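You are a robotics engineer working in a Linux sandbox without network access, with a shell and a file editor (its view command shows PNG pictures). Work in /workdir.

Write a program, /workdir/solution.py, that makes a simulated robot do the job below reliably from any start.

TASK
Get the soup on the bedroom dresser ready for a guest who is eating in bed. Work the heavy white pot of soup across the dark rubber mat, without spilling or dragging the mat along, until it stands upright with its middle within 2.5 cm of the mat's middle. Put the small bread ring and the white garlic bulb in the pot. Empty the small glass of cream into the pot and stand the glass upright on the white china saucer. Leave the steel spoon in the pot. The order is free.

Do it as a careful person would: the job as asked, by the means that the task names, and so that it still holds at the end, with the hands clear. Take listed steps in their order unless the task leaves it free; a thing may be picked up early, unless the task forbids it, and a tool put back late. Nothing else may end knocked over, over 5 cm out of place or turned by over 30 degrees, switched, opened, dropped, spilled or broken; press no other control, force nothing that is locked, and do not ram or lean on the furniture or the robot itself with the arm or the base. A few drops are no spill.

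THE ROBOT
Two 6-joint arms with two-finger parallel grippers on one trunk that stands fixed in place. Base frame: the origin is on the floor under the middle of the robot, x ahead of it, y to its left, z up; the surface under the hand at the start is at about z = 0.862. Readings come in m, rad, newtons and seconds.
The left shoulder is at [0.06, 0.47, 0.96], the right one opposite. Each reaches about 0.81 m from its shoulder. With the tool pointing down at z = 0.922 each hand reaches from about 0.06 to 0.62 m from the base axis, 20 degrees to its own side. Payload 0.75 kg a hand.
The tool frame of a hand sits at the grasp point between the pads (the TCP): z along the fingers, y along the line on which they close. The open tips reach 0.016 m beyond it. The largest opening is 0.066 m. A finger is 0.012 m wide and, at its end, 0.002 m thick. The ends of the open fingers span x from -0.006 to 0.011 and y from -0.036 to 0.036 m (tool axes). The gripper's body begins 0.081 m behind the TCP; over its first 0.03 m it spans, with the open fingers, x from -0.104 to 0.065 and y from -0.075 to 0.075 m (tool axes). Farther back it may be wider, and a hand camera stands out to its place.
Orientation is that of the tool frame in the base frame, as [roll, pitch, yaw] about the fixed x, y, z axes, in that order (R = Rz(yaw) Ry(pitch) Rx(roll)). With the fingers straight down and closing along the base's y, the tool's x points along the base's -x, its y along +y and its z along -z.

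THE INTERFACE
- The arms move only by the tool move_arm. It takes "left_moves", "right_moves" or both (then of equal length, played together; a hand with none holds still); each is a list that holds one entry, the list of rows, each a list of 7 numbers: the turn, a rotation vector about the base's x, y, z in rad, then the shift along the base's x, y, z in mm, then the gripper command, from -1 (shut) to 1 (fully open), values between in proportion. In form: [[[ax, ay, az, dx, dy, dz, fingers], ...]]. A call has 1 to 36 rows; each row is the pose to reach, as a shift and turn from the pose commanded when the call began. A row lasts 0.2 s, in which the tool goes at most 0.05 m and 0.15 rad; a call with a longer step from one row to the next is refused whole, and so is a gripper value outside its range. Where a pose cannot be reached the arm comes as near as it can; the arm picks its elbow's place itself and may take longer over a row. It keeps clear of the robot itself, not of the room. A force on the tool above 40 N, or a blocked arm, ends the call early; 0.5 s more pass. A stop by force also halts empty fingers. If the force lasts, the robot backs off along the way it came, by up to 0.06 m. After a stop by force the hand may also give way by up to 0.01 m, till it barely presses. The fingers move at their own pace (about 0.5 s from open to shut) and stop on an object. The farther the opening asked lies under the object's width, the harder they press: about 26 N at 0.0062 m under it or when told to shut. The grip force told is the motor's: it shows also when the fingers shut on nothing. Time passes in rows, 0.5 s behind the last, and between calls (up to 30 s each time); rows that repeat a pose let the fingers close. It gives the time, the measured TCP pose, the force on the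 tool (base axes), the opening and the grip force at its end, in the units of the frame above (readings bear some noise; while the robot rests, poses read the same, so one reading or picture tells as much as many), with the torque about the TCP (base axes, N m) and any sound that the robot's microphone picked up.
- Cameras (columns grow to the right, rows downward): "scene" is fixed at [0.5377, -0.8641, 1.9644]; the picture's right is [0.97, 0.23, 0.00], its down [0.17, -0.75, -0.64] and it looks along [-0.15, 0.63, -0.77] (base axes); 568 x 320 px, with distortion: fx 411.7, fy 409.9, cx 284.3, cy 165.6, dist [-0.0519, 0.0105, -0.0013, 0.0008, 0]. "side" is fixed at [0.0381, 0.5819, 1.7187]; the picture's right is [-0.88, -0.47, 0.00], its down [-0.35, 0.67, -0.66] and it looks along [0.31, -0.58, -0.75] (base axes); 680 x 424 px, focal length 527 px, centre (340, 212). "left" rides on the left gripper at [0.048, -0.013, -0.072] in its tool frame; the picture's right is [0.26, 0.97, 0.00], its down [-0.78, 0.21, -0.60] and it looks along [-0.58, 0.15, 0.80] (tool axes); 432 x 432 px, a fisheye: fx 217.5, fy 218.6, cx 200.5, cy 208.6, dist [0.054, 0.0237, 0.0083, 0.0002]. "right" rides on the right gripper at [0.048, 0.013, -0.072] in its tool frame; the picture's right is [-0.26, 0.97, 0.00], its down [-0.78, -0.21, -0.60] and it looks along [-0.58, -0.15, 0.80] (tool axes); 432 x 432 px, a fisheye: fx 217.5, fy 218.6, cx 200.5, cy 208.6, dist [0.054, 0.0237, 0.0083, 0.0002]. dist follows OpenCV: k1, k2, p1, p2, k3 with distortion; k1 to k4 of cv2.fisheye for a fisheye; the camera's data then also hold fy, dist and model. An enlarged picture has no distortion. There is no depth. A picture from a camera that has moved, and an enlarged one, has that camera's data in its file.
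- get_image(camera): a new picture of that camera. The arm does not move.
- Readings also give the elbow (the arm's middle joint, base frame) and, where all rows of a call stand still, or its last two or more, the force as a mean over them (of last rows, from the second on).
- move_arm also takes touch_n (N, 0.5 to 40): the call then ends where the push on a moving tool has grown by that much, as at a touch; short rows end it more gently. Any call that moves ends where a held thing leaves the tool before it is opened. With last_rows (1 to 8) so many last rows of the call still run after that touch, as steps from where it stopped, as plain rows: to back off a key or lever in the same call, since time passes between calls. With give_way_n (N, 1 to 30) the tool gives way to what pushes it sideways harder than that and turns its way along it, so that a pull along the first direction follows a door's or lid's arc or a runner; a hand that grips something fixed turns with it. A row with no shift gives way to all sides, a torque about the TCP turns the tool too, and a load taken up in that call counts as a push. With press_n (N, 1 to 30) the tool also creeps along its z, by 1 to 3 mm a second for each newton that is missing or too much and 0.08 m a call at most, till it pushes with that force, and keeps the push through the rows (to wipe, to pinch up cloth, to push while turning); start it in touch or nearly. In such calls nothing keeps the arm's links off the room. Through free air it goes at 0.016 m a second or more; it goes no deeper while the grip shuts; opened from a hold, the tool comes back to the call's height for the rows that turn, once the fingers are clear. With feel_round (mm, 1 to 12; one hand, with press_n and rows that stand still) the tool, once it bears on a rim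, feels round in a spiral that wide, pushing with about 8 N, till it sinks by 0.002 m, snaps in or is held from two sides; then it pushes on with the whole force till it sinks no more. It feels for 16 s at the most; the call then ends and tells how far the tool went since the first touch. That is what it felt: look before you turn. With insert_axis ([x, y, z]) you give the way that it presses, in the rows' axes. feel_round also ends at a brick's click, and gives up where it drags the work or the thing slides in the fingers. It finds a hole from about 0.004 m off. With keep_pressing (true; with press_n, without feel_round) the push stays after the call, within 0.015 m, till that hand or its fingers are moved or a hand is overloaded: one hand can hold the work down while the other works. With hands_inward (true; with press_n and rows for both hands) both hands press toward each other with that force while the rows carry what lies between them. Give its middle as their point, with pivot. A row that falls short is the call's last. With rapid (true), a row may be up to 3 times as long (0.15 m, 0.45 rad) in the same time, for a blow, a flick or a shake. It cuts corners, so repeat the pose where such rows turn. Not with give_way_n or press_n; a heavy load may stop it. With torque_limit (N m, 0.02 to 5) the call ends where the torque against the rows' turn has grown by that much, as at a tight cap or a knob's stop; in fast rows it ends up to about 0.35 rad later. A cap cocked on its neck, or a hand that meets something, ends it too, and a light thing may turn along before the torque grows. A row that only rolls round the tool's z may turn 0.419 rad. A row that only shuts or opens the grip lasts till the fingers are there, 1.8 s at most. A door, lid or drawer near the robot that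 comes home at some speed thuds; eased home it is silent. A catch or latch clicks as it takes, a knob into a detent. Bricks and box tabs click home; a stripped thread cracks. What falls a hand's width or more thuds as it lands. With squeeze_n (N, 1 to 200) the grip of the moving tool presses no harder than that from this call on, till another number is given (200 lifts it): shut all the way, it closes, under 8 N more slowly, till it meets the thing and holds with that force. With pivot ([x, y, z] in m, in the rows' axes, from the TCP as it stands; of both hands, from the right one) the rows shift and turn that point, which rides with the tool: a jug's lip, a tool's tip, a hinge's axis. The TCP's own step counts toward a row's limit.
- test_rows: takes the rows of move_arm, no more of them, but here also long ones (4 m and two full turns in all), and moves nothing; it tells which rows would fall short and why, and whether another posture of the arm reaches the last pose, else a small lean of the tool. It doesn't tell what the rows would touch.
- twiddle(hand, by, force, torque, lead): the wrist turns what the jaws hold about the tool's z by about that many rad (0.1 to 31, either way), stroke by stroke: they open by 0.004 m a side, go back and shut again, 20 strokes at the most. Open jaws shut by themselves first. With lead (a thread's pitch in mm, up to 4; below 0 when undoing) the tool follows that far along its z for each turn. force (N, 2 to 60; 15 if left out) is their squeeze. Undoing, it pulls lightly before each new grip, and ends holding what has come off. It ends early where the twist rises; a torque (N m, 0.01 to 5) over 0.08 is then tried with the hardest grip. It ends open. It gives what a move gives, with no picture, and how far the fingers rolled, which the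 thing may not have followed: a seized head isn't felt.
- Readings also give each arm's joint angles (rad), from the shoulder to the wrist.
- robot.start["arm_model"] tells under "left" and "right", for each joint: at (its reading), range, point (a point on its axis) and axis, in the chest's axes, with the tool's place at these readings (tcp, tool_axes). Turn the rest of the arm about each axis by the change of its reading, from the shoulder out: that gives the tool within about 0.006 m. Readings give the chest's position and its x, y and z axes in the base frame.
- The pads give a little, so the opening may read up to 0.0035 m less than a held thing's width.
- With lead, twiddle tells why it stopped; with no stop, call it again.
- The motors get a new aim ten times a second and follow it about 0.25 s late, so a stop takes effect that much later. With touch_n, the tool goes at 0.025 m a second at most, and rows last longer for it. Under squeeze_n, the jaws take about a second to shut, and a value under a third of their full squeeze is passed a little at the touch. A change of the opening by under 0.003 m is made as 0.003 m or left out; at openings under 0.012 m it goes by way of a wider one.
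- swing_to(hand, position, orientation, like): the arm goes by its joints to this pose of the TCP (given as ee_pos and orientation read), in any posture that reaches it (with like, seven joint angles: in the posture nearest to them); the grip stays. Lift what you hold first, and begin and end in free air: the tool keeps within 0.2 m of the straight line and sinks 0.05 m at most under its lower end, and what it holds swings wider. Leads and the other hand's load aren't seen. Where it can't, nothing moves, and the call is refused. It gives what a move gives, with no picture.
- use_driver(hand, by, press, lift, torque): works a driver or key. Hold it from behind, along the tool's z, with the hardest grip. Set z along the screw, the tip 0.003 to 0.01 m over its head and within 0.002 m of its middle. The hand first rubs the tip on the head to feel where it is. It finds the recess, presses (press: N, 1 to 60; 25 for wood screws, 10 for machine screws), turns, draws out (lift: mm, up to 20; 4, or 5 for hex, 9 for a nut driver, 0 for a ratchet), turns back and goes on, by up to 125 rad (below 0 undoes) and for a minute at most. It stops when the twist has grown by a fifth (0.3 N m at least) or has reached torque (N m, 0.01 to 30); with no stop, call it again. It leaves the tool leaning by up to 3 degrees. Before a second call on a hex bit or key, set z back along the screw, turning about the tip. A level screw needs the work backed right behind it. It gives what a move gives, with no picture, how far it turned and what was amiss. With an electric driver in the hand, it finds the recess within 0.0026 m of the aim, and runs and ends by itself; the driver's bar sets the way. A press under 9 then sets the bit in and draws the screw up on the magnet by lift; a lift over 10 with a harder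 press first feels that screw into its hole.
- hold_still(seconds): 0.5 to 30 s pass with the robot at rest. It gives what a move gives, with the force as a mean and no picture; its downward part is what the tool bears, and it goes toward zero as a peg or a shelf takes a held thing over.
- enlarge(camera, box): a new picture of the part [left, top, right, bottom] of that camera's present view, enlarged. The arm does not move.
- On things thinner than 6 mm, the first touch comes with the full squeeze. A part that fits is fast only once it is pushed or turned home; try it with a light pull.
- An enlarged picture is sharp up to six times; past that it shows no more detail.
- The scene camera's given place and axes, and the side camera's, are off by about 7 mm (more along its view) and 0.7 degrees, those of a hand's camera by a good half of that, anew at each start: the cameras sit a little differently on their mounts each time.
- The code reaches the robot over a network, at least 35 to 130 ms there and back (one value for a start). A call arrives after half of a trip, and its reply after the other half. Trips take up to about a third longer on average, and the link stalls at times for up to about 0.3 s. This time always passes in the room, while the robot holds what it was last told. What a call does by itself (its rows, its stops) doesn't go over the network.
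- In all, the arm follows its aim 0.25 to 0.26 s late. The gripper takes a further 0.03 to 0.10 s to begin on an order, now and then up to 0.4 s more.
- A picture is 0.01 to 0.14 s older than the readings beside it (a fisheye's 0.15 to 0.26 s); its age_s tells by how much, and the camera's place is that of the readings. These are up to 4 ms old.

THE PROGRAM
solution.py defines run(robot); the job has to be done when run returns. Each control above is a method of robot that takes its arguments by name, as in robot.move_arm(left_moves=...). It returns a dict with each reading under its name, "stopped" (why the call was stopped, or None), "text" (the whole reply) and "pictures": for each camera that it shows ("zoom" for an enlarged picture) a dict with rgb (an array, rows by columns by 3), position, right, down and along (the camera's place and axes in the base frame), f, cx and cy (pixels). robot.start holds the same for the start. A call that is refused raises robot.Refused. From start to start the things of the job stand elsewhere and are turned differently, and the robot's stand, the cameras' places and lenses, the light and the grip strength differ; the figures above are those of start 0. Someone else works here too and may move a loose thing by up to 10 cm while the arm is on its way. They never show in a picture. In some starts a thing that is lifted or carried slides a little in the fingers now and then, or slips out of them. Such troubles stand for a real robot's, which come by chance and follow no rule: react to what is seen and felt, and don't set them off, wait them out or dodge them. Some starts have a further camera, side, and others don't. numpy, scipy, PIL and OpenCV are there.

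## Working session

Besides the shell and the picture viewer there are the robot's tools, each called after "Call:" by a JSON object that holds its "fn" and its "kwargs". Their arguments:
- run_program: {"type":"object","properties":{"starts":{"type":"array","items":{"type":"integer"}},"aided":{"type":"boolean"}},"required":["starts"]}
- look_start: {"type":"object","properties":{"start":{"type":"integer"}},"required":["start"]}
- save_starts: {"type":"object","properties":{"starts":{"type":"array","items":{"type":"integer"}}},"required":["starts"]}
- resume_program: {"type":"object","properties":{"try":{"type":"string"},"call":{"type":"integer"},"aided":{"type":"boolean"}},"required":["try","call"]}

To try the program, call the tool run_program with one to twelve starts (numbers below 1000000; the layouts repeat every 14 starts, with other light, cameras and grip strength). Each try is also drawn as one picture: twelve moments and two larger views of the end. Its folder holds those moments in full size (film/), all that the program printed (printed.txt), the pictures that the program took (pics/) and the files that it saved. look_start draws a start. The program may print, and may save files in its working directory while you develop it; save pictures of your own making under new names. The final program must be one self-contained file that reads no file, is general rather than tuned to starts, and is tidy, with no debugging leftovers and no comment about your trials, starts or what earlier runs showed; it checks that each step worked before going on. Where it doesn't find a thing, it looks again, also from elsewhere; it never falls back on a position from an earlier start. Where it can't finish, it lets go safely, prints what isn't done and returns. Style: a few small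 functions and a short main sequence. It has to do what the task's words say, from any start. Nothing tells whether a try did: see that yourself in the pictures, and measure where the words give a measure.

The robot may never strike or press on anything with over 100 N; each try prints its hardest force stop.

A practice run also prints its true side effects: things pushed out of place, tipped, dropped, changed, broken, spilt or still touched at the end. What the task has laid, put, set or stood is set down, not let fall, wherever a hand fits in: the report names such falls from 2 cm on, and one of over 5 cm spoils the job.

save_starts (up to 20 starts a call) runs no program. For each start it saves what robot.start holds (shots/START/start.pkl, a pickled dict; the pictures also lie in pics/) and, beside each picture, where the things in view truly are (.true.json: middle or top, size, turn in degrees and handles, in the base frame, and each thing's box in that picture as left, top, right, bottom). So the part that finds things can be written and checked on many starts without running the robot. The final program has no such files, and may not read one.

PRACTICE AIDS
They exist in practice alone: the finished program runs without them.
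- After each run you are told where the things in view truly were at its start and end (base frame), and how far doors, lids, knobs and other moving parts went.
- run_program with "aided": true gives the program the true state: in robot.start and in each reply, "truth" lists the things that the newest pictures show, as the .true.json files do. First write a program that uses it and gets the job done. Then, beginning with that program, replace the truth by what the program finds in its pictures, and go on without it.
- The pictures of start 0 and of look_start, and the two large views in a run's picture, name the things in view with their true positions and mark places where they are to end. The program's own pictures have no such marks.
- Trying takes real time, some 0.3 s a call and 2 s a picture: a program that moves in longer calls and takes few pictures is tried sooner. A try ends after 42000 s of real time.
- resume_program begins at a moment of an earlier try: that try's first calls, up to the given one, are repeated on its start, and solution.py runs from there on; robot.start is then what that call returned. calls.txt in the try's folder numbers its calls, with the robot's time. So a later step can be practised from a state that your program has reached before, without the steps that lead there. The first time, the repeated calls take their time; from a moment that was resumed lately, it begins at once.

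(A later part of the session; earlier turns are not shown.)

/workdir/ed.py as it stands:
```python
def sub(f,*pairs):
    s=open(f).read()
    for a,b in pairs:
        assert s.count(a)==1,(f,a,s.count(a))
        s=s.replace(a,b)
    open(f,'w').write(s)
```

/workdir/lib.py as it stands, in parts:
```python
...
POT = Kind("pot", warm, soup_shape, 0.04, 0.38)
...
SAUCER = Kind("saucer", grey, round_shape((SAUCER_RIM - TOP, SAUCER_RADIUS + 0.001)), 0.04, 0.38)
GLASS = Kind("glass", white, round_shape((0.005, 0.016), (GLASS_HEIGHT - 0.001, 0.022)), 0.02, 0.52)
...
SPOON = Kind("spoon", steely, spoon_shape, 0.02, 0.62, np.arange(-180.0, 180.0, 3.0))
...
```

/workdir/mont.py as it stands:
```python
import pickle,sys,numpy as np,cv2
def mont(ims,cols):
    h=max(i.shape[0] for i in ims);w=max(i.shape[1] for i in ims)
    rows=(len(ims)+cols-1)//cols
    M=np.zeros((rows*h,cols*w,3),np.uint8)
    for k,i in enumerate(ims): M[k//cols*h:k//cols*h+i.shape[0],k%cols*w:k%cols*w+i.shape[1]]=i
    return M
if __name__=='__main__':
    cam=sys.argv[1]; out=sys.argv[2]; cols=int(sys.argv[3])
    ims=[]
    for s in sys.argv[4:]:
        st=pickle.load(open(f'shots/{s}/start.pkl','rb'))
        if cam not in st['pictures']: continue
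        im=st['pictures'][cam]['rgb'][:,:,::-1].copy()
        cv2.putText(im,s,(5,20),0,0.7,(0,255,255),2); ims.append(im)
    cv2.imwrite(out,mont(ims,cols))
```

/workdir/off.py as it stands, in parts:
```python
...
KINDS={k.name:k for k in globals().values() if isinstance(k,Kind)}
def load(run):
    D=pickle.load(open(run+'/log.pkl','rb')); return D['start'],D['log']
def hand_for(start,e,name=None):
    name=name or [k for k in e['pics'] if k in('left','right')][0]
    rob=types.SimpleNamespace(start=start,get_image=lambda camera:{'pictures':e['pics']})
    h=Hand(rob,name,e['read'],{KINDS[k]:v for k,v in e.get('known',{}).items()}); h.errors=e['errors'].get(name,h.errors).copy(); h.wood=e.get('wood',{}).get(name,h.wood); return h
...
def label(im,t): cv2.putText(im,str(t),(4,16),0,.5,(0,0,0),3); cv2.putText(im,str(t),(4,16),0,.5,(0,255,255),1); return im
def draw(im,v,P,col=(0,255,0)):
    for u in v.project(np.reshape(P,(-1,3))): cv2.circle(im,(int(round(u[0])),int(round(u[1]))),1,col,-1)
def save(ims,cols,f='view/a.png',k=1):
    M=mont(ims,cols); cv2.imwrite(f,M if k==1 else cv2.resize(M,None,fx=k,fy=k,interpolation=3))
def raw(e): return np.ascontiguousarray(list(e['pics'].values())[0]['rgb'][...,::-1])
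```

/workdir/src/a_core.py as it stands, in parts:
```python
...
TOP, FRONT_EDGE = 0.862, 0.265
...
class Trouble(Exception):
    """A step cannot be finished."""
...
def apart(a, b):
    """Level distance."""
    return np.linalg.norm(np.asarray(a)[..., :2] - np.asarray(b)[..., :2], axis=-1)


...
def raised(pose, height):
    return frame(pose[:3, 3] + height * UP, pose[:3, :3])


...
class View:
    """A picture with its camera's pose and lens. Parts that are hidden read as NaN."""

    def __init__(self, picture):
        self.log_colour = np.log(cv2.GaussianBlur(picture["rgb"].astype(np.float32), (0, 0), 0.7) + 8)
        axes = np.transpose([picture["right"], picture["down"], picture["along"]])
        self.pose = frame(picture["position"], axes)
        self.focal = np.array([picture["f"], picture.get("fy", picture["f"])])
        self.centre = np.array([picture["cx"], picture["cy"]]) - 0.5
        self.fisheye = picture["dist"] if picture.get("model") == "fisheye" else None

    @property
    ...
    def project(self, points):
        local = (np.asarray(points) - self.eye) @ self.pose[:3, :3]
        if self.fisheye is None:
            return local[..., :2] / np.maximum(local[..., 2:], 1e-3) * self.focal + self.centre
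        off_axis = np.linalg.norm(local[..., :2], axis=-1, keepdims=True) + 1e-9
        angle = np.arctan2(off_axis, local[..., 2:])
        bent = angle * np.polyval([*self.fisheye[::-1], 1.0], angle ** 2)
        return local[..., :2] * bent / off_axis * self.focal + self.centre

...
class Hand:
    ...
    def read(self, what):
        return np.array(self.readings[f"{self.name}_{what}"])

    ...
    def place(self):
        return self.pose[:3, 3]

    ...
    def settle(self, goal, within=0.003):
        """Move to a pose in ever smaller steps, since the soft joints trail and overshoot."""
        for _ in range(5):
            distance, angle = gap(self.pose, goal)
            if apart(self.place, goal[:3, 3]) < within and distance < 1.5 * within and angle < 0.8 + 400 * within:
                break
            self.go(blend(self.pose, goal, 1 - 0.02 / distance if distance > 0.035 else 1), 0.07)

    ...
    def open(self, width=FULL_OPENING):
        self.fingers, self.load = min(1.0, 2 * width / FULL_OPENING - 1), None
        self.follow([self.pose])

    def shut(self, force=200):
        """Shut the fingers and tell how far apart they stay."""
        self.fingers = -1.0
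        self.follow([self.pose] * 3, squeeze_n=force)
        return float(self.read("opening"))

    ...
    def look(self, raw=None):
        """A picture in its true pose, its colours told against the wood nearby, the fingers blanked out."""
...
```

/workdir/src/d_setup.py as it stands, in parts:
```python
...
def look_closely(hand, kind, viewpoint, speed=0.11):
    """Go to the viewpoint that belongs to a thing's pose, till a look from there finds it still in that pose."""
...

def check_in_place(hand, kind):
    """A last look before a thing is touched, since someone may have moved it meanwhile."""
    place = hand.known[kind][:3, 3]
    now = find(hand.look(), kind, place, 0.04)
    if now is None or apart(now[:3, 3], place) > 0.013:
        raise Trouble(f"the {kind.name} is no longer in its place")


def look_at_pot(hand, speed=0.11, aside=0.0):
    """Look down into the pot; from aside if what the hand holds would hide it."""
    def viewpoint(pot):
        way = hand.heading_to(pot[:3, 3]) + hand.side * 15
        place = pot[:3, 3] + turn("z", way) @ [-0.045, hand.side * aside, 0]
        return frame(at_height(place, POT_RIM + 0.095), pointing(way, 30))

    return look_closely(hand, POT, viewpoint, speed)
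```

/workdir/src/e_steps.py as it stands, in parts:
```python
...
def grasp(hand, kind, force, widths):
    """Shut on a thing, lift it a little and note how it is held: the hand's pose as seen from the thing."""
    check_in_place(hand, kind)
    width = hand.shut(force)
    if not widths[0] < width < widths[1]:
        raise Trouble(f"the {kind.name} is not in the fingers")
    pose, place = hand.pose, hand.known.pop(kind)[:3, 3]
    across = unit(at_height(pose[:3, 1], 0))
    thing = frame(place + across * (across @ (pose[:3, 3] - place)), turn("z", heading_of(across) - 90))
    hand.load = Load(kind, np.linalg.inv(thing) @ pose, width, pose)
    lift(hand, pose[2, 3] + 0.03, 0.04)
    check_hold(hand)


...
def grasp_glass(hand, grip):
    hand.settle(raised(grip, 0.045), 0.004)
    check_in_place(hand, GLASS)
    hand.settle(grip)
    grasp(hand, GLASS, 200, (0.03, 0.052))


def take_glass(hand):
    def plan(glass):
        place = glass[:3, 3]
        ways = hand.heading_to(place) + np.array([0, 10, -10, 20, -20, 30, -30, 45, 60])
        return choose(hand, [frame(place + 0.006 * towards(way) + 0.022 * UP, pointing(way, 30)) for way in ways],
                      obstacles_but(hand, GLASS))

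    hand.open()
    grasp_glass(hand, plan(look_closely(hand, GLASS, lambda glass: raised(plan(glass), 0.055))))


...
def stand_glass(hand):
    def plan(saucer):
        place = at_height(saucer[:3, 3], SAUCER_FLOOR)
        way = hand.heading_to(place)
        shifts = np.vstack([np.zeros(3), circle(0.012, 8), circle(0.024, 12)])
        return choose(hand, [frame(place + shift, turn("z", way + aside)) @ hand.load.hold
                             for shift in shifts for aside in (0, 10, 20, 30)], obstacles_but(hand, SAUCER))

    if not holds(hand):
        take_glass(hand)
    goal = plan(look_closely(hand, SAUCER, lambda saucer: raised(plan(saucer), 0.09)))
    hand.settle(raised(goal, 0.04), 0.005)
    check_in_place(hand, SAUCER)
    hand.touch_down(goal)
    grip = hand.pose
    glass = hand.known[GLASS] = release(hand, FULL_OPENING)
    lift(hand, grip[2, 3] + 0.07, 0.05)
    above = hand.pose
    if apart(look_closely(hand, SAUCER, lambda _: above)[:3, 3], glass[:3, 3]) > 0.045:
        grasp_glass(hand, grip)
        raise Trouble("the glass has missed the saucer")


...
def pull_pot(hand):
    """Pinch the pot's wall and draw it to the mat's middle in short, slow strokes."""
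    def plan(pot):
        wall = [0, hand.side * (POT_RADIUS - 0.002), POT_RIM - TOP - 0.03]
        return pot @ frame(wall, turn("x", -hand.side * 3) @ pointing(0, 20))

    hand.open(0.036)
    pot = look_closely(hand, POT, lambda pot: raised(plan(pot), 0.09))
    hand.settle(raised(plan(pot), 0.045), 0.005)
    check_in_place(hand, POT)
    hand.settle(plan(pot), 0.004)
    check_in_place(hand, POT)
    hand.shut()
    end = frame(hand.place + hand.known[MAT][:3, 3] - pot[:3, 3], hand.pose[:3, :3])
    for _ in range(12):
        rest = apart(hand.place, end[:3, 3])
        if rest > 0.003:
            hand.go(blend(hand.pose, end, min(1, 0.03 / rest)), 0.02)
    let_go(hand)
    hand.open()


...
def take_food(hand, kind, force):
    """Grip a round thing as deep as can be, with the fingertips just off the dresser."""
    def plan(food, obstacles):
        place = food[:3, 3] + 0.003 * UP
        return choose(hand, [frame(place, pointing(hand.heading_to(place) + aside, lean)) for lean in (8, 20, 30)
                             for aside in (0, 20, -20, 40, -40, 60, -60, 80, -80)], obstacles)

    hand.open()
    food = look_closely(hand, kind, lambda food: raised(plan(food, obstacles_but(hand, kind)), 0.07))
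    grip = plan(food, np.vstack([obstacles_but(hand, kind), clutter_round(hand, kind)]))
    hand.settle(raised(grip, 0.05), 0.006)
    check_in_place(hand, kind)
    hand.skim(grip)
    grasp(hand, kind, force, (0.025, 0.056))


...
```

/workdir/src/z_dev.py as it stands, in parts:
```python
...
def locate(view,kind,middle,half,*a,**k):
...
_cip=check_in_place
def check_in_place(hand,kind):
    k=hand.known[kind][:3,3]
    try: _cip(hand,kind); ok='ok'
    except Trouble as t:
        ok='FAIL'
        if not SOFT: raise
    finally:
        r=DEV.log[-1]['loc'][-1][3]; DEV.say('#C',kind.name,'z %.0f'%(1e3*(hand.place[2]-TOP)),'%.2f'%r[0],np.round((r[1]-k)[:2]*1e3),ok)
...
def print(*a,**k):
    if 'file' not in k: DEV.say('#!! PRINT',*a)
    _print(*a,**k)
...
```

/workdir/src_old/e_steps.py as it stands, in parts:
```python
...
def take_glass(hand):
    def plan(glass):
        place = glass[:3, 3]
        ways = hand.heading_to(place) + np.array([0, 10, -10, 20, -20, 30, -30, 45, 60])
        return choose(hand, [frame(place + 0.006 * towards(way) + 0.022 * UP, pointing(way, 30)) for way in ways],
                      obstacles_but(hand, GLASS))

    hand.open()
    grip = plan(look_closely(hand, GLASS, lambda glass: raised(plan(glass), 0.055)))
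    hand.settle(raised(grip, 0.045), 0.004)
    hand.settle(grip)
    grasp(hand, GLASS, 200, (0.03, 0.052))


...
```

Call:
{"fn": "run_program", "kwargs": {"starts": [20,22,23,19], "aided": true}}

```text
start 20: the program ran to its end; ended at 472 s after 334 calls; force stops 0; side effects: none; picture: runs/013_start20/film.png
truly, at the start (base frame, m): small enamel pot middle [0.42, 0.03, 0.908], turned 0.0 degrees; bar mat middle [0.42, -0.05, 0.864], turned -90.0 degrees; hard bread ring middle [0.299, -0.326, 0.867], turned 118.0 degrees; small pot top [0.42, 0.03, 0.87], turned 0.0 degrees; garlic middle [0.41, -0.39, 0.882], turned -126.0 degrees; small glass middle [0.306, 0.276, 0.89], turned 130.0 degrees; saucer top [0.566, 0.187, 0.866], turned 179.0 degrees; soup spoon middle [0.591, -0.067, 0.866], turned -90.0 degrees; humidifier dial middle [0.375, 0.42, 0.906], turned to 0.0 degrees (shut 0.0, open 90.0); air humidifier middle [0.494, 0.4, 1.009], turned -90.0 degrees; lid middle [0.6, 0.55, 1.055], turned -90.0 degrees; bottle of soft water middle [0.6, 0.55, 0.961], turned -90.0 degrees
truly, at the end (base frame, m): small enamel pot middle [0.412, -0.049, 0.908], turned 1.0 degrees; bar mat middle [0.42, -0.051, 0.864], turned -90.0 degrees; hard bread ring middle [0.41, -0.092, 0.891], turned -178.0 degrees; small pot top [0.412, -0.049, 0.87], turned 1.0 degrees; garlic middle [0.415, -0.024, 0.89], turned -57.0 degrees; small glass middle [0.557, 0.19, 0.894], turned 135.0 degrees; saucer top [0.566, 0.187, 0.866], turned 179.0 degrees; soup spoon middle [0.4, -0.058, 0.916], turned -70.0 degrees; humidifier dial middle [0.375, 0.42, 0.906], turned to 0.0 degrees (shut 0.0, open 90.0); air humidifier middle [0.494,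 0.4, 1.009], turned -90.0 degrees; battery charger middle [0.525, -0.3, 0.877], turned -90.0 degrees; lid middle [0.6, 0.55, 1.055], turned -90.0 degrees; radio tuning knob middle [0.599, -0.339, 1.445], turned to 0.0 degrees (shut 0.0, open 270.0); radio volume knob middle [0.599, -0.299, 1.445], turned to 0.0 degrees (shut 0.0, open 270.0)
truly, parts that move: humidifier dial turns from 0 (shut) to 90 (open) degrees: 0 at the start, 0 to 0 on the way, 0 at the end; battery charger left spring contact slides from 0 (shut) to 4 (open) mm: -0 at the start, -0 to -0 on the way, -0 at the end; battery charger middle spring contact slides from 0 (shut) to 4 (open) mm: -0 at the start, -0 to -0 on the way, -0 at the end; radio volume knob turns from 0 (shut) to 270 (open) degrees: 0 at the start, 0 to 0 on the way, 0 at the end; battery charger right spring contact slides from 0 (shut) to 4 (open) mm: -0 at the start, -0 to -0 on the way, -0 at the end; radio tuning knob turns from 0 (shut) to 270 (open) degrees: 0 at the start, 0 to 0 on the way, 0 at the end; left dresser top drawer slides from 0 (shut) to 300 (open) mm: 0 at the start, 0 to 0 on the way, 0 at the end; right dresser top drawer slides from 0 (shut) to 300 (open) mm: 0 at the start, 0 to 0 on the way, 0 at the end
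add_ring: the bread ring is not in the fingers

start 22: the program ran to its end; ended at 411 s after 275 calls; force stops 0; side effects: none; picture: runs/013_start22/film.png
truly, at the start (base frame, m): small enamel pot middle [0.42, -0.02, 0.908], turned 0.0 degrees; bar mat middle [0.42, -0.1, 0.864], turned -90.0 degrees; hard bread ring middle [0.37, -0.339, 0.867], turned 24.0 degrees; small pot top [0.42, -0.02, 0.87], turned 0.0 degrees; garlic middle [0.409, -0.418, 0.882], turned 39.0 degrees; small glass middle [0.391, 0.146, 0.89], turned -146.0 degrees; saucer top [0.648, 0.147, 0.866], turned -104.0 degrees; soup spoon middle [0.591, -0.118, 0.866], turned -90.0 degrees; humidifier dial middle [0.375, 0.37, 0.906], turned to 0.0 degrees (shut 0.0, open 90.0); lid middle [0.6, 0.5, 1.055], turned -90.0 degrees; air humidifier middle [0.494, 0.35, 1.009], turned -90.0 degrees; bottle of soft water middle [0.6, 0.5, 0.961], turned -90.0 degrees; radio volume knob middle [0.599, -0.349, 1.445], turned to 0.0 degrees (shut 0.0, open 270.0); battery charger middle [0.525, -0.35, 0.877], turned -90.0 degrees; battery charger left spring contact middle [0.566, -0.331, 0.888], slid to -0.0 (shut 0.0, open 0.004); radio tuning knob middle [0.598, -0.389, 1.445], turned to 0.0 degrees (shut 0.0, open 270.0)
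truly, at the end (base frame, m): small enamel pot middle [0.416, -0.099, 0.908], turned 0.0 degrees; bar mat middle [0.42, -0.101, 0.864], turned -90.0 degrees; hard bread ring middle [0.413, -0.14, 0.891], turned 86.0 degrees; small pot top [0.416, -0.099, 0.87], turned 0.0 degrees; garlic middle [0.412, -0.062, 0.89], turned 115.0 degrees; small glass middle [0.623, 0.159, 0.894], turned -107.0 degrees; saucer top [0.648, 0.147, 0.866], turned -104.0 degrees; soup spoon middle [0.402, -0.103, 0.916], turned -76.0 degrees; humidifier dial middle [0.375, 0.37, 0.906], turned to 0.0 degrees (shut 0.0, open 90.0); air humidifier middle [0.494, 0.35, 1.009], turned -90.0 degrees; battery charger middle [0.525, -0.35, 0.877], turned -90.0 degrees; battery charger middle spring contact middle [0.566, -0.35, 0.888], slid to -0.0 (shut 0.0, open 0.004); battery charger right spring contact middle [0.566, -0.369, 0.888], slid to -0.0 (shut 0.0, open 0.004); battery charger left spring contact middle [0.566, -0.331, 0.888], slid to -0.0 (shut 0.0, open 0.004); radio volume knob middle [0.599, -0.349, 1.445], turned to 0.0 degrees (shut 0.0, open 270.0); radio tuning knob middle [0.598, -0.389, 1.445], turned to 0.0 degrees (shut 0.0, open 270.0)
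truly, parts that move: humidifier dial turns from 0 (shut) to 90 (open) degrees: 0 at the start, 0 to 0 on the way, 0 at the end; radio volume knob turns from 0 (shut) to 270 (open) degrees: 0 at the start, 0 to 0 on the way, 0 at the end; battery charger left spring contact slides from 0 (shut) to 4 (open) mm: -0 at the start, -0 to -0 on the way, -0 at the end; radio tuning knob turns from 0 (shut) to 270 (open) degrees: 0 at the start, 0 to 0 on the way, 0 at the end; battery charger middle spring contact slides from 0 (shut) to 4 (open) mm: -0 at the start, -0 to -0 on the way, -0 at the end; battery charger right spring contact slides from 0 (shut) to 4 (open) mm: -0 at the start, -0 to -0 on the way, -0 at the end; left dresser top drawer slides from 0 (shut) to 300 (open) mm: 0 at the start, 0 to 0 on the way, 0 at the end; right dresser top drawer slides from 0 (shut) to 300 (open) mm: 0 at the start, 0 to 0 on the way, 0 at the end

start 23: the program ran to its end; ended at 428 s after 295 calls; force stops 0; side effects: none; picture: runs/013_start23/film.png
truly, at the start (base frame, m): small enamel pot middle [0.42, 0.03, 0.908], turned 0.0 degrees; bar mat middle [0.42, -0.05, 0.864], turned -90.0 degrees; hard bread ring middle [0.295, -0.398, 0.867], turned 98.0 degrees; small pot top [0.42, 0.03, 0.87], turned 0.0 degrees; garlic middle [0.426, -0.309, 0.882], turned -172.0 degrees; small glass middle [0.394, 0.255, 0.89], turned 103.0 degrees; saucer top [0.565, 0.203, 0.866], turned -168.0 degrees; soup spoon middle [0.591, -0.067, 0.866], turned -90.0 degrees; humidifier dial middle [0.375, 0.42, 0.906], turned to 0.0 degrees (shut 0.0, open 90.0); air humidifier middle [0.494, 0.4, 1.009], turned -90.0 degrees; lid middle [0.6, 0.55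, 1.055], turned -90.0 degrees; desk fan vanes middle [0.531, -0.71, 1.082], turned to 0.0 degrees (shut 0.0, open 180.0); phone charging pad middle [0.528, -0.5, 0.867], turned -90.0 degrees; bottle of soft water middle [0.6, 0.55, 0.961], turned -90.0 degrees; battery charger middle [0.525, -0.3, 0.877], turned -90.0 degrees; desk fan speed dial middle [0.515, -0.71, 0.909], turned to 0.0 degrees (shut 0.0, open 120.0)
truly, at the end (base frame, m): small enamel pot middle [0.415, -0.051, 0.908], turned 0.0 degrees; bar mat middle [0.42, -0.051, 0.864], turned -90.0 degrees; hard bread ring middle [0.426, -0.099, 0.891], turned 132.0 degrees; small pot top [0.415, -0.051, 0.87], turned 0.0 degrees; garlic middle [0.422, -0.011, 0.89], turned -95.0 degrees; small glass middle [0.565, 0.207, 0.894], turned 97.0 degrees; saucer top [0.565, 0.203, 0.866], turned -168.0 degrees; soup spoon middle [0.399, -0.059, 0.918], turned -72.0 degrees; humidifier dial middle [0.375, 0.42, 0.906], turned to 0.0 degrees (shut 0.0, open 90.0); air humidifier middle [0.494, 0.4, 1.009], turned -90.0 degrees; battery charger middle [0.525, -0.3, 0.877], turned -90.0 degrees; lid middle [0.6, 0.55, 1.055], turned -90.0 degrees; battery charger right spring contact middle [0.566, -0.319, 0.888], slid to -0.0 (shut 0.0, open 0.004); radio tuning knob middle [0.599, -0.339, 1.445], turned to 0.0 degrees (shut 0.0, open 270.0); battery charger middle spring contact middle [0.566, -0.3, 0.888], slid to -0.0 (shut 0.0, open 0.004); radio volume knob middle [0.599, -0.299, 1.445], turned to 0.0 degrees (shut 0.0, open 270.0)
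truly, parts that move: humidifier dial turns from 0 (shut) to 90 (open) degrees: 0 at the start, 0 to 0 on the way, 0 at the end; desk fan vanes turns from 0 (shut) to 180 (open) degrees: 0 at the start, 0 to 0 on the way, 0 at the end; desk fan speed dial turns from 0 (shut) to 120 (open) degrees: 0 at the start, 0 to 0 on the way, 0 at the end; radio volume knob turns from 0 (shut) to 270 (open) degrees: 0 at the start, 0 to 0 on the way, 0 at the end; battery charger left spring contact slides from 0 (shut) to 4 (open) mm: -0 at the start, -0 to -0 on the way, -0 at the end; battery charger middle spring contact slides from 0 (shut) to 4 (open) mm: -0 at the start, -0 to -0 on the way, -0 at the end; battery charger right spring contact slides from 0 (shut) to 4 (open) mm: -0 at the start, -0 to -0 on the way, -0 at the end; radio tuning knob turns from 0 (shut) to 270 (open) degrees: 0 at the start, 0 to 0 on the way, 0 at the end

start 19: the program ran to its end; ended at 387 s after 277 calls; force stops 0; side effects: none; picture: runs/013_start19/film.png
truly, at the start (base frame, m): small enamel pot middle [0.42, -0.02, 0.908], turned 0.0 degrees; bar mat middle [0.42, -0.1, 0.864], turned -90.0 degrees; hard bread ring middle [0.435, -0.364, 0.867], turned -1.0 degrees; small pot top [0.42, -0.02, 0.87], turned 0.0 degrees; garlic middle [0.361, -0.414, 0.882], turned -105.0 degrees; small glass middle [0.309, 0.149, 0.89], turned -27.0 degrees; saucer top [0.51, 0.15, 0.866], turned -90.0 degrees; soup spoon middle [0.591, -0.118, 0.866], turned -90.0 degrees; humidifier dial middle [0.375, 0.37, 0.906], turned to 0.0 degrees (shut 0.0, open 90.0); lid middle [0.6, 0.5, 1.055], turned -90.0 degrees; air humidifier middle [0.494, 0.35, 1.009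], turned -90.0 degrees; bottle of soft water middle [0.6, 0.5, 0.961], turned -90.0 degrees; radio volume knob middle [0.599, -0.349, 1.445], turned to 0.0 degrees (shut 0.0, open 270.0); battery charger middle [0.525, -0.35, 0.877], turned -90.0 degrees; battery charger left spring contact middle [0.566, -0.331, 0.888], slid to -0.0 (shut 0.0, open 0.004); radio tuning knob middle [0.598, -0.389, 1.445], turned to 0.0 degrees (shut 0.0, open 270.0)
truly, at the end (base frame, m): small enamel pot middle [0.415, -0.097, 0.908], turned 1.0 degrees; bar mat middle [0.42, -0.099, 0.864], turned -90.0 degrees; hard bread ring middle [0.41, -0.121, 0.891], turned 43.0 degrees; small pot top [0.415, -0.097, 0.87], turned 1.0 degrees; garlic middle [0.425, -0.06, 0.89], turned -38.0 degrees; small glass middle [0.515, 0.155, 0.894], turned 8.0 degrees; saucer top [0.51, 0.15, 0.866], turned -90.0 degrees; soup spoon middle [0.402, -0.105, 0.916], turned -78.0 degrees; humidifier dial middle [0.375, 0.37, 0.906], turned to 0.0 degrees (shut 0.0, open 90.0); air humidifier middle [0.494, 0.35, 1.009], turned -90.0 degrees; battery charger middle [0.525, -0.35, 0.877], turned -90.0 degrees; battery charger middle spring contact middle [0.566, -0.35, 0.888], slid to -0.0 (shut 0.0, open 0.004); battery charger right spring contact middle [0.566, -0.369, 0.888], slid to -0.0 (shut 0.0, open 0.004); battery charger left spring contact middle [0.566, -0.331, 0.888], slid to -0.0 (shut 0.0, open 0.004); radio volume knob middle [0.599, -0.349, 1.445], turned to 0.0 degrees (shut 0.0, open 270.0); radio tuning knob middle [0.598, -0.389, 1.445], turned to 0.0 degrees (shut 0.0, open 270.0)
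truly, parts that move: humidifier dial turns from 0 (shut) to 90 (open) degrees: 0 at the start, 0 to 0 on the way, 0 at the end; radio volume knob turns from 0 (shut) to 270 (open) degrees: 0 at the start, 0 to 0 on the way, 0 at the end; battery charger left spring contact slides from 0 (shut) to 4 (open) mm: -0 at the start, -0 to -0 on the way, -0 at the end; radio tuning knob turns from 0 (shut) to 270 (open) degrees: 0 at the start, 0 to 0 on the way, 0 at the end; battery charger middle spring contact slides from 0 (shut) to 4 (open) mm: -0 at the start, -0 to -0 on the way, -0 at the end; battery charger right spring contact slides from 0 (shut) to 4 (open) mm: -0 at the start, -0 to -0 on the way, -0 at the end; left dresser top drawer slides from 0 (shut) to 300 (open) mm: 0 at the start, 0 to 0 on the way, 0 at the end; right dresser top drawer slides from 0 (shut) to 300 (open) mm: 0 at the start, 0 to 0 on the way, 0 at the end
```

```bash
cd /workdir; python3 gr.py 013; for d in runs/013_*; do grep '^#C' $d/log.txt | sed -E 's/#C //; s/ +/ /g; s/bread //' | tr '\n' ';'; echo; done; for d in runs/013_*; do grep -E 'skim' $d/log.txt | grep -v get_image | python3 -c "
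import sys,re
for l in sys.stdin:
    z=float(re.search(r'tip \[([^\]]*)\]',l).group(1).split()[2]); f=eval(re.search(r'F (\[[^\]]*\])',l).group(1))[2]
    print(('t' if 'touch' in l else '')+'%.0f/%.0f'%((z-.862)*1e3,f),end=' ')
print()"; done
```

```text
013_start19 177 d ring truth-tip [-0.9  8.5] known-tip [1.3 1. ] z 3.8 lean 7 o 0.0422 8.6 moved [-1.2 -0.8] dz 25
013_start19 220 garlic truth-tip [-3.2  5.7] known-tip [ 0.2 -0.2] z 3.5 lean 7 o 0.0459 14.3 moved [-0.2 -2. ] dz 28
013_start20 182 d ring truth-tip [21.1 55.5] known-tip [0.3 0. ] z 1.7 lean 7 o 0.0 9.2 moved [0. 0.] dz 0
013_start20 229 d ring truth-tip [-4.7  0.4] known-tip [ 0.4 -0.6] z 1.9 lean 8 o 0.0387 9.5 moved [-1.9 -2.1] dz 27
013_start20 277 garlic truth-tip [-1.1  4.2] known-tip [0.4 0.5] z 2.1 lean 7 o 0.0474 13.9 moved [-1.2 -0.8] dz 27
013_start22 177 d ring truth-tip [-2.1 -3.6] known-tip [ 1.8 -0.1] z 3.5 lean 8 o 0.0403 7.5 moved [ 4.4 -0.8] dz 29
013_start22 223 garlic truth-tip [-6.4 -3.4] known-tip [ 0.2 -0.4] z 3.8 lean 6 o 0.0467 14.4 moved [1.2 0.8] dz 27
013_start23 176 d ring truth-tip [3.2 5.4] known-tip [ 1.  -0.1] z 1.0 lean 8 o 0.0394 8.9 moved [ 4.2 -2.8] dz 27
013_start23 234 garlic truth-tip [5.7 4.2] known-tip [ 0.6 -0.8] z 0.1 lean 9 o 0.0468 14.4 moved [-2.7  1.2] dz 24
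glass z 62 0.72 [ 1. -2.] ok;glass z 20 0.52 [4. 1.] FAIL;saucer z 59 0.53 [0. 2.] ok;spoon z 7 0.88 [-2. -1.] ok;pot z 103 0.84 [-1. 0.] ok;pot z 58 -0.45 [-11. -31.] FAIL;ring z 53 0.84 [-0. 0.] ok;ring z 5 0.83 [-0. -0.] ok;garlic z 49 0.88 [-1. 0.] ok;garlic z 4 0.83 [-2. -1.] ok;spoon z 6 0.83 [ 3. -2.] ok;
glass z 63 0.76 [-1. -0.] ok;glass z 19 0.59 [-1. -4.] ok;saucer z 56 0.63 [ 3. -4.] ok;spoon z 8 0.93 [ 5. -1.] ok;pot z 102 -0.19 [-2. 6.] FAIL;pot z 58 -0.39 [ 8. -22.] FAIL;ring z 50 0.26 [ 9. 45.] FAIL;ring z 2 0.05 [34. 40.] FAIL;ring z 49 0.99 [-0. -0.] ok;ring z 2 0.98 [-0. -0.] ok;garlic z 47 0.93 [0. 1.] ok;garlic z 2 0.87 [-2. 2.] ok;spoon z 5 0.92 [-2. -1.] ok;
glass z 64 0.84 [ 2. -2.] ok;glass z 20 0.64 [6. 3.] ok;saucer z 65 0.62 [-1. 2.] ok;spoon z 7 0.92 [ 6. -2.] ok;pot z 101 0.80 [0. 1.] ok;pot z 55 0.30 [-17. 28.] FAIL;ring z 52 0.85 [-0. -0.] ok;ring z 4 0.88 [ 0. -1.] ok;garlic z 50 0.97 [-1. 0.] ok;garlic z 5 0.87 [-1. 1.] ok;spoon z 7 0.78 [-43. -1.] FAIL;
glass z 70 0.82 [0. 0.] ok;glass z 21 0.42 [ 2. -3.] FAIL;saucer z 63 0.72 [-2. -6.] ok;spoon z 5 0.88 [-7. -1.] ok;pot z 100 -0.33 [-29. 11.] FAIL;pot z 56 -1.00 [-53. -53.] FAIL;ring z 53 0.99 [-0. 0.] ok;ring z 2 0.99 [-0. 1.] ok;garlic z 48 0.86 [0. 0.] ok;garlic z 1 0.79 [-2. 3.] ok;spoon z 3 0.83 [1. 1.] ok;
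t31/6 t11/6 t8/7 t3/7 t3/16 16/-10 14/-1 13/-1 12/-2 12/1 12/1 12/-2 12/-0 12/3 11/4 12/5 12/5 10/2 10/4 9/6 7/5 6/4 5/6 t29/8 t9/7 t5/7 t3/14 17/-10 13/6 12/5 10/4 8/4 8/4 7/4 8/5 6/2 5/3 4/3 
t30/6 t12/7 t8/7 t4/7 t2/9 t2/19 16/-10 11/-1 11/-0 11/-0 11/2 11/1 11/2 11/5 11/3 11/5 10/4 9/5 9/7 7/6 7/6 6/4 5/5 4/4 4/7 2/5 t31/7 t12/7 t9/6 t6/7 t3/7 t2/10 t2/17 15/-9 12/-1 12/-1 12/-0 12/1 12/1 12/3 11/3 11/2 11/4 11/6 10/2 10/4 9/4 8/3 7/6 6/5 5/6 5/4 5/6 4/7 2/4 t28/6 t29/-2 t12/7 t8/6 t3/7 t2/13 16/-10 12/3 12/4 12/4 12/5 12/5 11/7 10/7 8/3 7/6 6/5 5/5 5/4 3/5 2/1 
t31/6 t12/7 t8/7 t5/7 t3/13 19/-10 12/6 11/5 9/4 9/5 8/6 7/2 6/3 6/4 4/2 t31/7 t12/7 t9/8 t5/6 t4/16 17/-9 12/4 12/3 12/4 12/4 12/5 12/6 12/2 11/5 9/2 7/1 6/2 6/4 5/4 
t32/7 t11/7 t8/4 t7/8 t3/7 t1/14 18/-10 12/8 11/8 10/6 9/5 8/5 8/3 8/7 7/7 7/4 5/5 5/8 4/4 3/6 3/8 2/7 t28/6 t29/-2 t12/6 t7/7 t5/6 t2/6 t0/12 t-0/18 13/-11 12/-3 12/-1 12/0 12/0 11/1 10/2 10/2 10/-1 10/2 10/1 10/2 10/4 9/5 9/5 8/5 6/2 5/4 5/6 4/5 2/3 1/7 
```

```bash
cd /workdir && cat > sc.py <<'E'
from off import *
ims=[]
for run in sorted(glob.glob('runs/013*')):
    st,L=load(run)
    for e in L:
        if 'check_in_place' in e['who']:
            kind=KINDS[e['loc'][0][0]]; h=hand_for(st,e)
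            if kind is POT or (kind is not SPOON and h.place[2]<TOP+.03): continue
            v=h.look(); k=h.known[kind][:3,3]
            r=[locate(v,kind,k+[*d,0],.005) for d in ([0,0],[.03,0],[-.03,0],[.05,0],[-.05,0],[0,.03],[0,-.03])]
            print(run[5:],kind.name,kind.least,*['%.2f'%x[0] for x in r])
            if kind is SPOON:
                im=raw(e).copy(); draw(im,v,kind.shape(r[0][1][None],r[0][2],v.eye,0)); ims.append(label(im,run[5:]))
save(ims[2:8],3,k=.7)
E
python3 sc.py
```

```text
013_start19 glass 0.52 0.72 0.17 0.05 0.16 0.29 0.03 0.11
013_start19 saucer 0.38 0.53 0.55 0.53 0.28 -0.39 0.29 0.55
013_start19 spoon 0.62 0.88 0.77 0.80 0.32 0.72 0.14 0.15
013_start19 bread ring 0.5 0.85 0.16 0.14 -0.05 0.00 0.09 0.08
013_start19 garlic 0.75 0.88 -0.02 0.27 0.07 0.00 0.04 0.23
013_start19 spoon 0.62 0.83 0.69 0.80 0.34 0.80 0.15 0.21
013_start20 glass 0.52 0.76 0.11 0.04 0.20 0.18 0.06 0.15
013_start20 saucer 0.38 0.64 0.53 0.51 0.38 0.12 0.42 0.40
013_start20 spoon 0.62 0.93 0.74 0.75 0.37 0.76 0.06 0.07
013_start20 bread ring 0.5 0.00 0.00 0.00 0.00 0.00 0.11 0.00
013_start20 bread ring 0.5 0.98 0.16 0.15 -0.04 0.00 0.09 0.08
013_start20 garlic 0.75 0.93 0.03 0.20 0.03 0.12 0.12 0.16
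013_start20 spoon 0.62 0.92 0.72 0.80 -0.31 0.74 0.09 0.14
013_start22 glass 0.52 0.84 0.21 0.16 0.17 0.07 0.02 0.09
013_start22 saucer 0.38 0.62 0.41 0.55 0.32 0.21 0.17 0.41
013_start22 spoon 0.62 0.92 0.70 0.81 0.25 0.80 0.11 0.14
013_start22 bread ring 0.5 0.85 0.14 0.14 -0.04 0.00 0.13 0.12
013_start22 garlic 0.75 0.97 0.08 0.13 -0.03 0.13 -0.06 0.17
013_start22 spoon 0.62 0.73 0.71 0.75 0.31 0.79 0.08 0.09
013_start23 glass 0.52 0.82 0.08 0.15 0.14 0.02 -0.03 0.09
013_start23 saucer 0.38 0.72 0.58 0.63 0.27 0.24 0.18 0.56
013_start23 spoon 0.62 0.88 0.40 0.79 0.30 0.74 0.21 0.14
013_start23 bread ring 0.5 0.98 0.16 0.15 -0.04 0.00 0.15 0.14
013_start23 garlic 0.75 0.86 0.09 0.15 -0.06 0.13 0.26 0.02
013_start23 spoon 0.62 0.83 0.52 0.71 0.23 0.70 0.14 0.16
```

View /workdir/view/a.png

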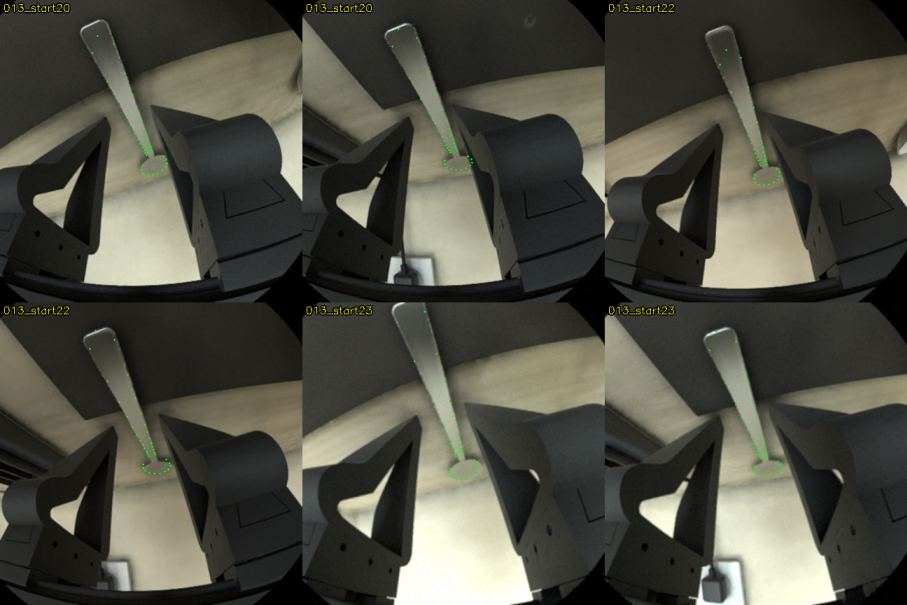

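```bash
cd /workdir && python3 - <<'E'
from ed import sub
s=open('src/d_setup.py').read()
a=s.index('def check_in_place'); b=s.index('def look_at_pot')
s=s[:a]+'''def hover(hand, kind, goal):
    """Stop just over a goal for a last look, since someone may have moved the thing meanwhile."""
    hand.settle(raised(goal, 0.045), 0.005)
    before = hand.known[kind][:3, 3]
    score, now, _ = locate(hand.look(), kind, before, 0.04)
    if score < 0.75 * kind.least or apart(now, before) > 0.015:
        raise Trouble(f"the {kind.name} is no longer in its place")


'''+s[b:]
open('src/d_setup.py','w').write(s)
sub('src/e_steps.py',
('''    check_in_place(hand, kind)
    width = hand.shut(force)''','''    width = hand.shut(force)'''),
('''    hand.settle(raised(grip, 0.045), 0.004)
    check_in_place(hand, GLASS)
''',''),
('''    grasp_glass(hand, plan(look_closely(hand, GLASS, lambda glass: raised(plan(glass), 0.055))))
''','''    grip = plan(look_closely(hand, GLASS, lambda glass: raised(plan(glass), 0.055)))
    hover(hand, GLASS, grip)
    grasp_glass(hand, grip)
'''),
('''    hand.settle(raised(goal, 0.04), 0.005)
    check_in_place(hand, SAUCER)
''','''    hover(hand, SAUCER, goal)
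'''),
('''    check_in_place(hand, POT)
    hand.settle(plan(pot), 0.004)
    check_in_place(hand, POT)
''','''    hand.settle(plan(pot), 0.004)
'''),
('''    hand.settle(raised(grip, 0.05), 0.006)
    check_in_place(hand, kind)
''','''    hover(hand, kind, grip)
'''))
sub('src/d_setup.py',('hand.settle(raised(goal, 0.045), 0.005)','hand.settle(raised(goal, 0.045), 0.004)'))
E
cp src_012/z_dev.py src/z_dev.py; ./build.sh p0.py; grep -h 'pull_pot>shut' runs/01*/log.txt | sed -E 's/.* o //; s/ q.*//' | tr '\n' ';'; echo; python3 - <<'E'
from off import *
ims=[]
for run in sorted(glob.glob('runs/013*')):
    st,L=load(run)
    for e in L:
        if 'check_in_pot' in e['who']: ims.append(label(raw(e).copy(),run[5:]+e['who'][:9]))
save(ims,6,k=.55)
E
```

```text
0.0031 22.4;0.0029 33.1;0.003 32.6;0.003 29.2;0.003 26.1;0.0029 27.1;0.003 33.2;0.0028 33.3;0.0027 32.9;0.0029 27.1;0.003 33.2;0.0028 32.8;0.0027 33.1;0.003 30.1;0.0029 32.3;0.0029 33.2;0.003 22.6;
```

View /workdir/view/a.png

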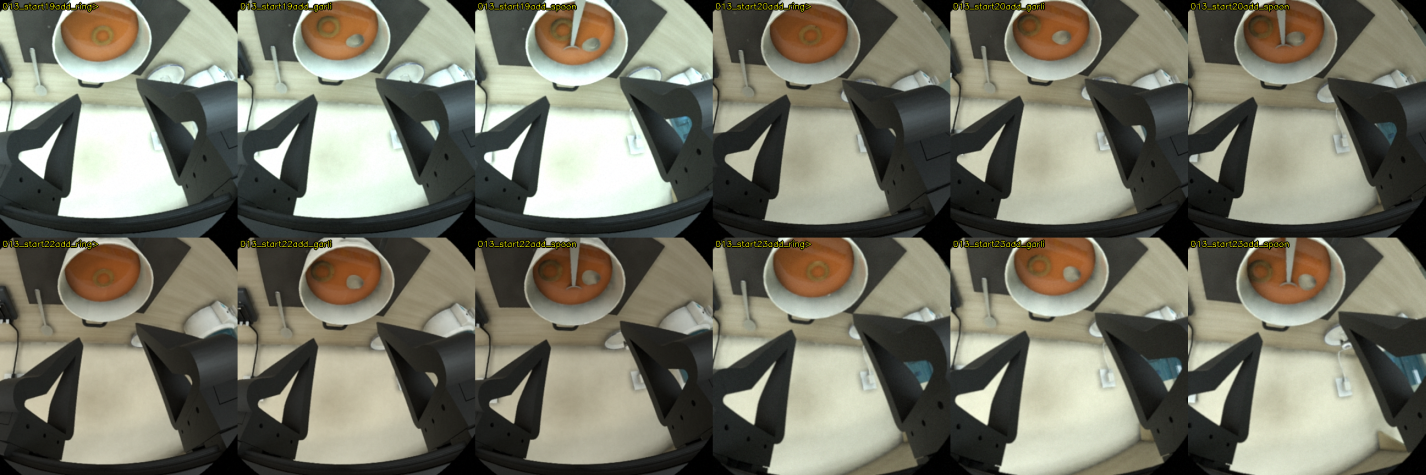

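```bash
cd /workdir && python3 - <<'E'
from ed import sub
sub('src/e_steps.py',('''    hand.shut()
    end =''','''    if not 0.001 < hand.shut() < 0.01:
        raise Trouble("the pot's wall is not in the fingers")
    end ='''))
sub('src/a_core.py',('''        self.fisheye = picture["dist"] if picture.get("model") == "fisheye" else None
''','''        self.fisheye = picture["dist"]
'''),('''        if self.fisheye is None:
            return local[..., :2] / np.maximum(local[..., 2:], 1e-3) * self.focal + self.centre
''',''),('picture.get("fy", picture["f"])','picture["fy"]'),('"""A picture with its camera\'s pose and lens.','"""A hand camera\'s picture with its pose and fisheye lens.'))
E
python3 - <<'E'
import pickle,glob
for f in sorted(glob.glob('/workdir/shots/*/start.pkl')):
    s=pickle.load(open(f,'rb')); print(f.split('/')[-2],[(s['pictures'][c].get('model'),s['pictures'][c]['rgb'].shape[0],'fy' in s['pictures'][c]) for c in('left','right')],end='; ')
E
./build.sh p0.py; python3 -c "import solution"
```

```text
0 [('fisheye', 432, True), ('fisheye', 432, True)]; 1 [('fisheye', 432, True), ('fisheye', 432, True)]; 10 [('fisheye', 432, True), ('fisheye', 432, True)]; 11 [('fisheye', 432, True), ('fisheye', 432, True)]; 12 [('fisheye', 432, True), ('fisheye', 432, True)]; 13 [('fisheye', 432, True), ('fisheye', 432, True)]; 14 [('fisheye', 432, True), ('fisheye', 432, True)]; 15 [('fisheye', 432, True), ('fisheye', 432, True)]; 16 [('fisheye', 432, True), ('fisheye', 432, True)]; 17 [('fisheye', 432, True), ('fisheye', 432, True)]; 18 [('fisheye', 432, True), ('fisheye', 432, True)]; 19 [('fisheye', 432, True), ('fisheye', 432, True)]; 2 [('fisheye', 432, True), ('fisheye', 432, True)]; 3 [('fisheye', 432, True), ('fisheye', 432, True)]; 4 [('fisheye', 432, True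), ('fisheye', 432, True)]; 5 [('fisheye', 432, True), ('fisheye', 432, True)]; 6 [('fisheye', 432, True), ('fisheye', 432, True)]; 7 [('fisheye', 432, True), ('fisheye', 432, True)]; 8 [('fisheye', 432, True), ('fisheye', 432, True)]; 9 [('fisheye', 432, True), ('fisheye', 432, True)]; 
```

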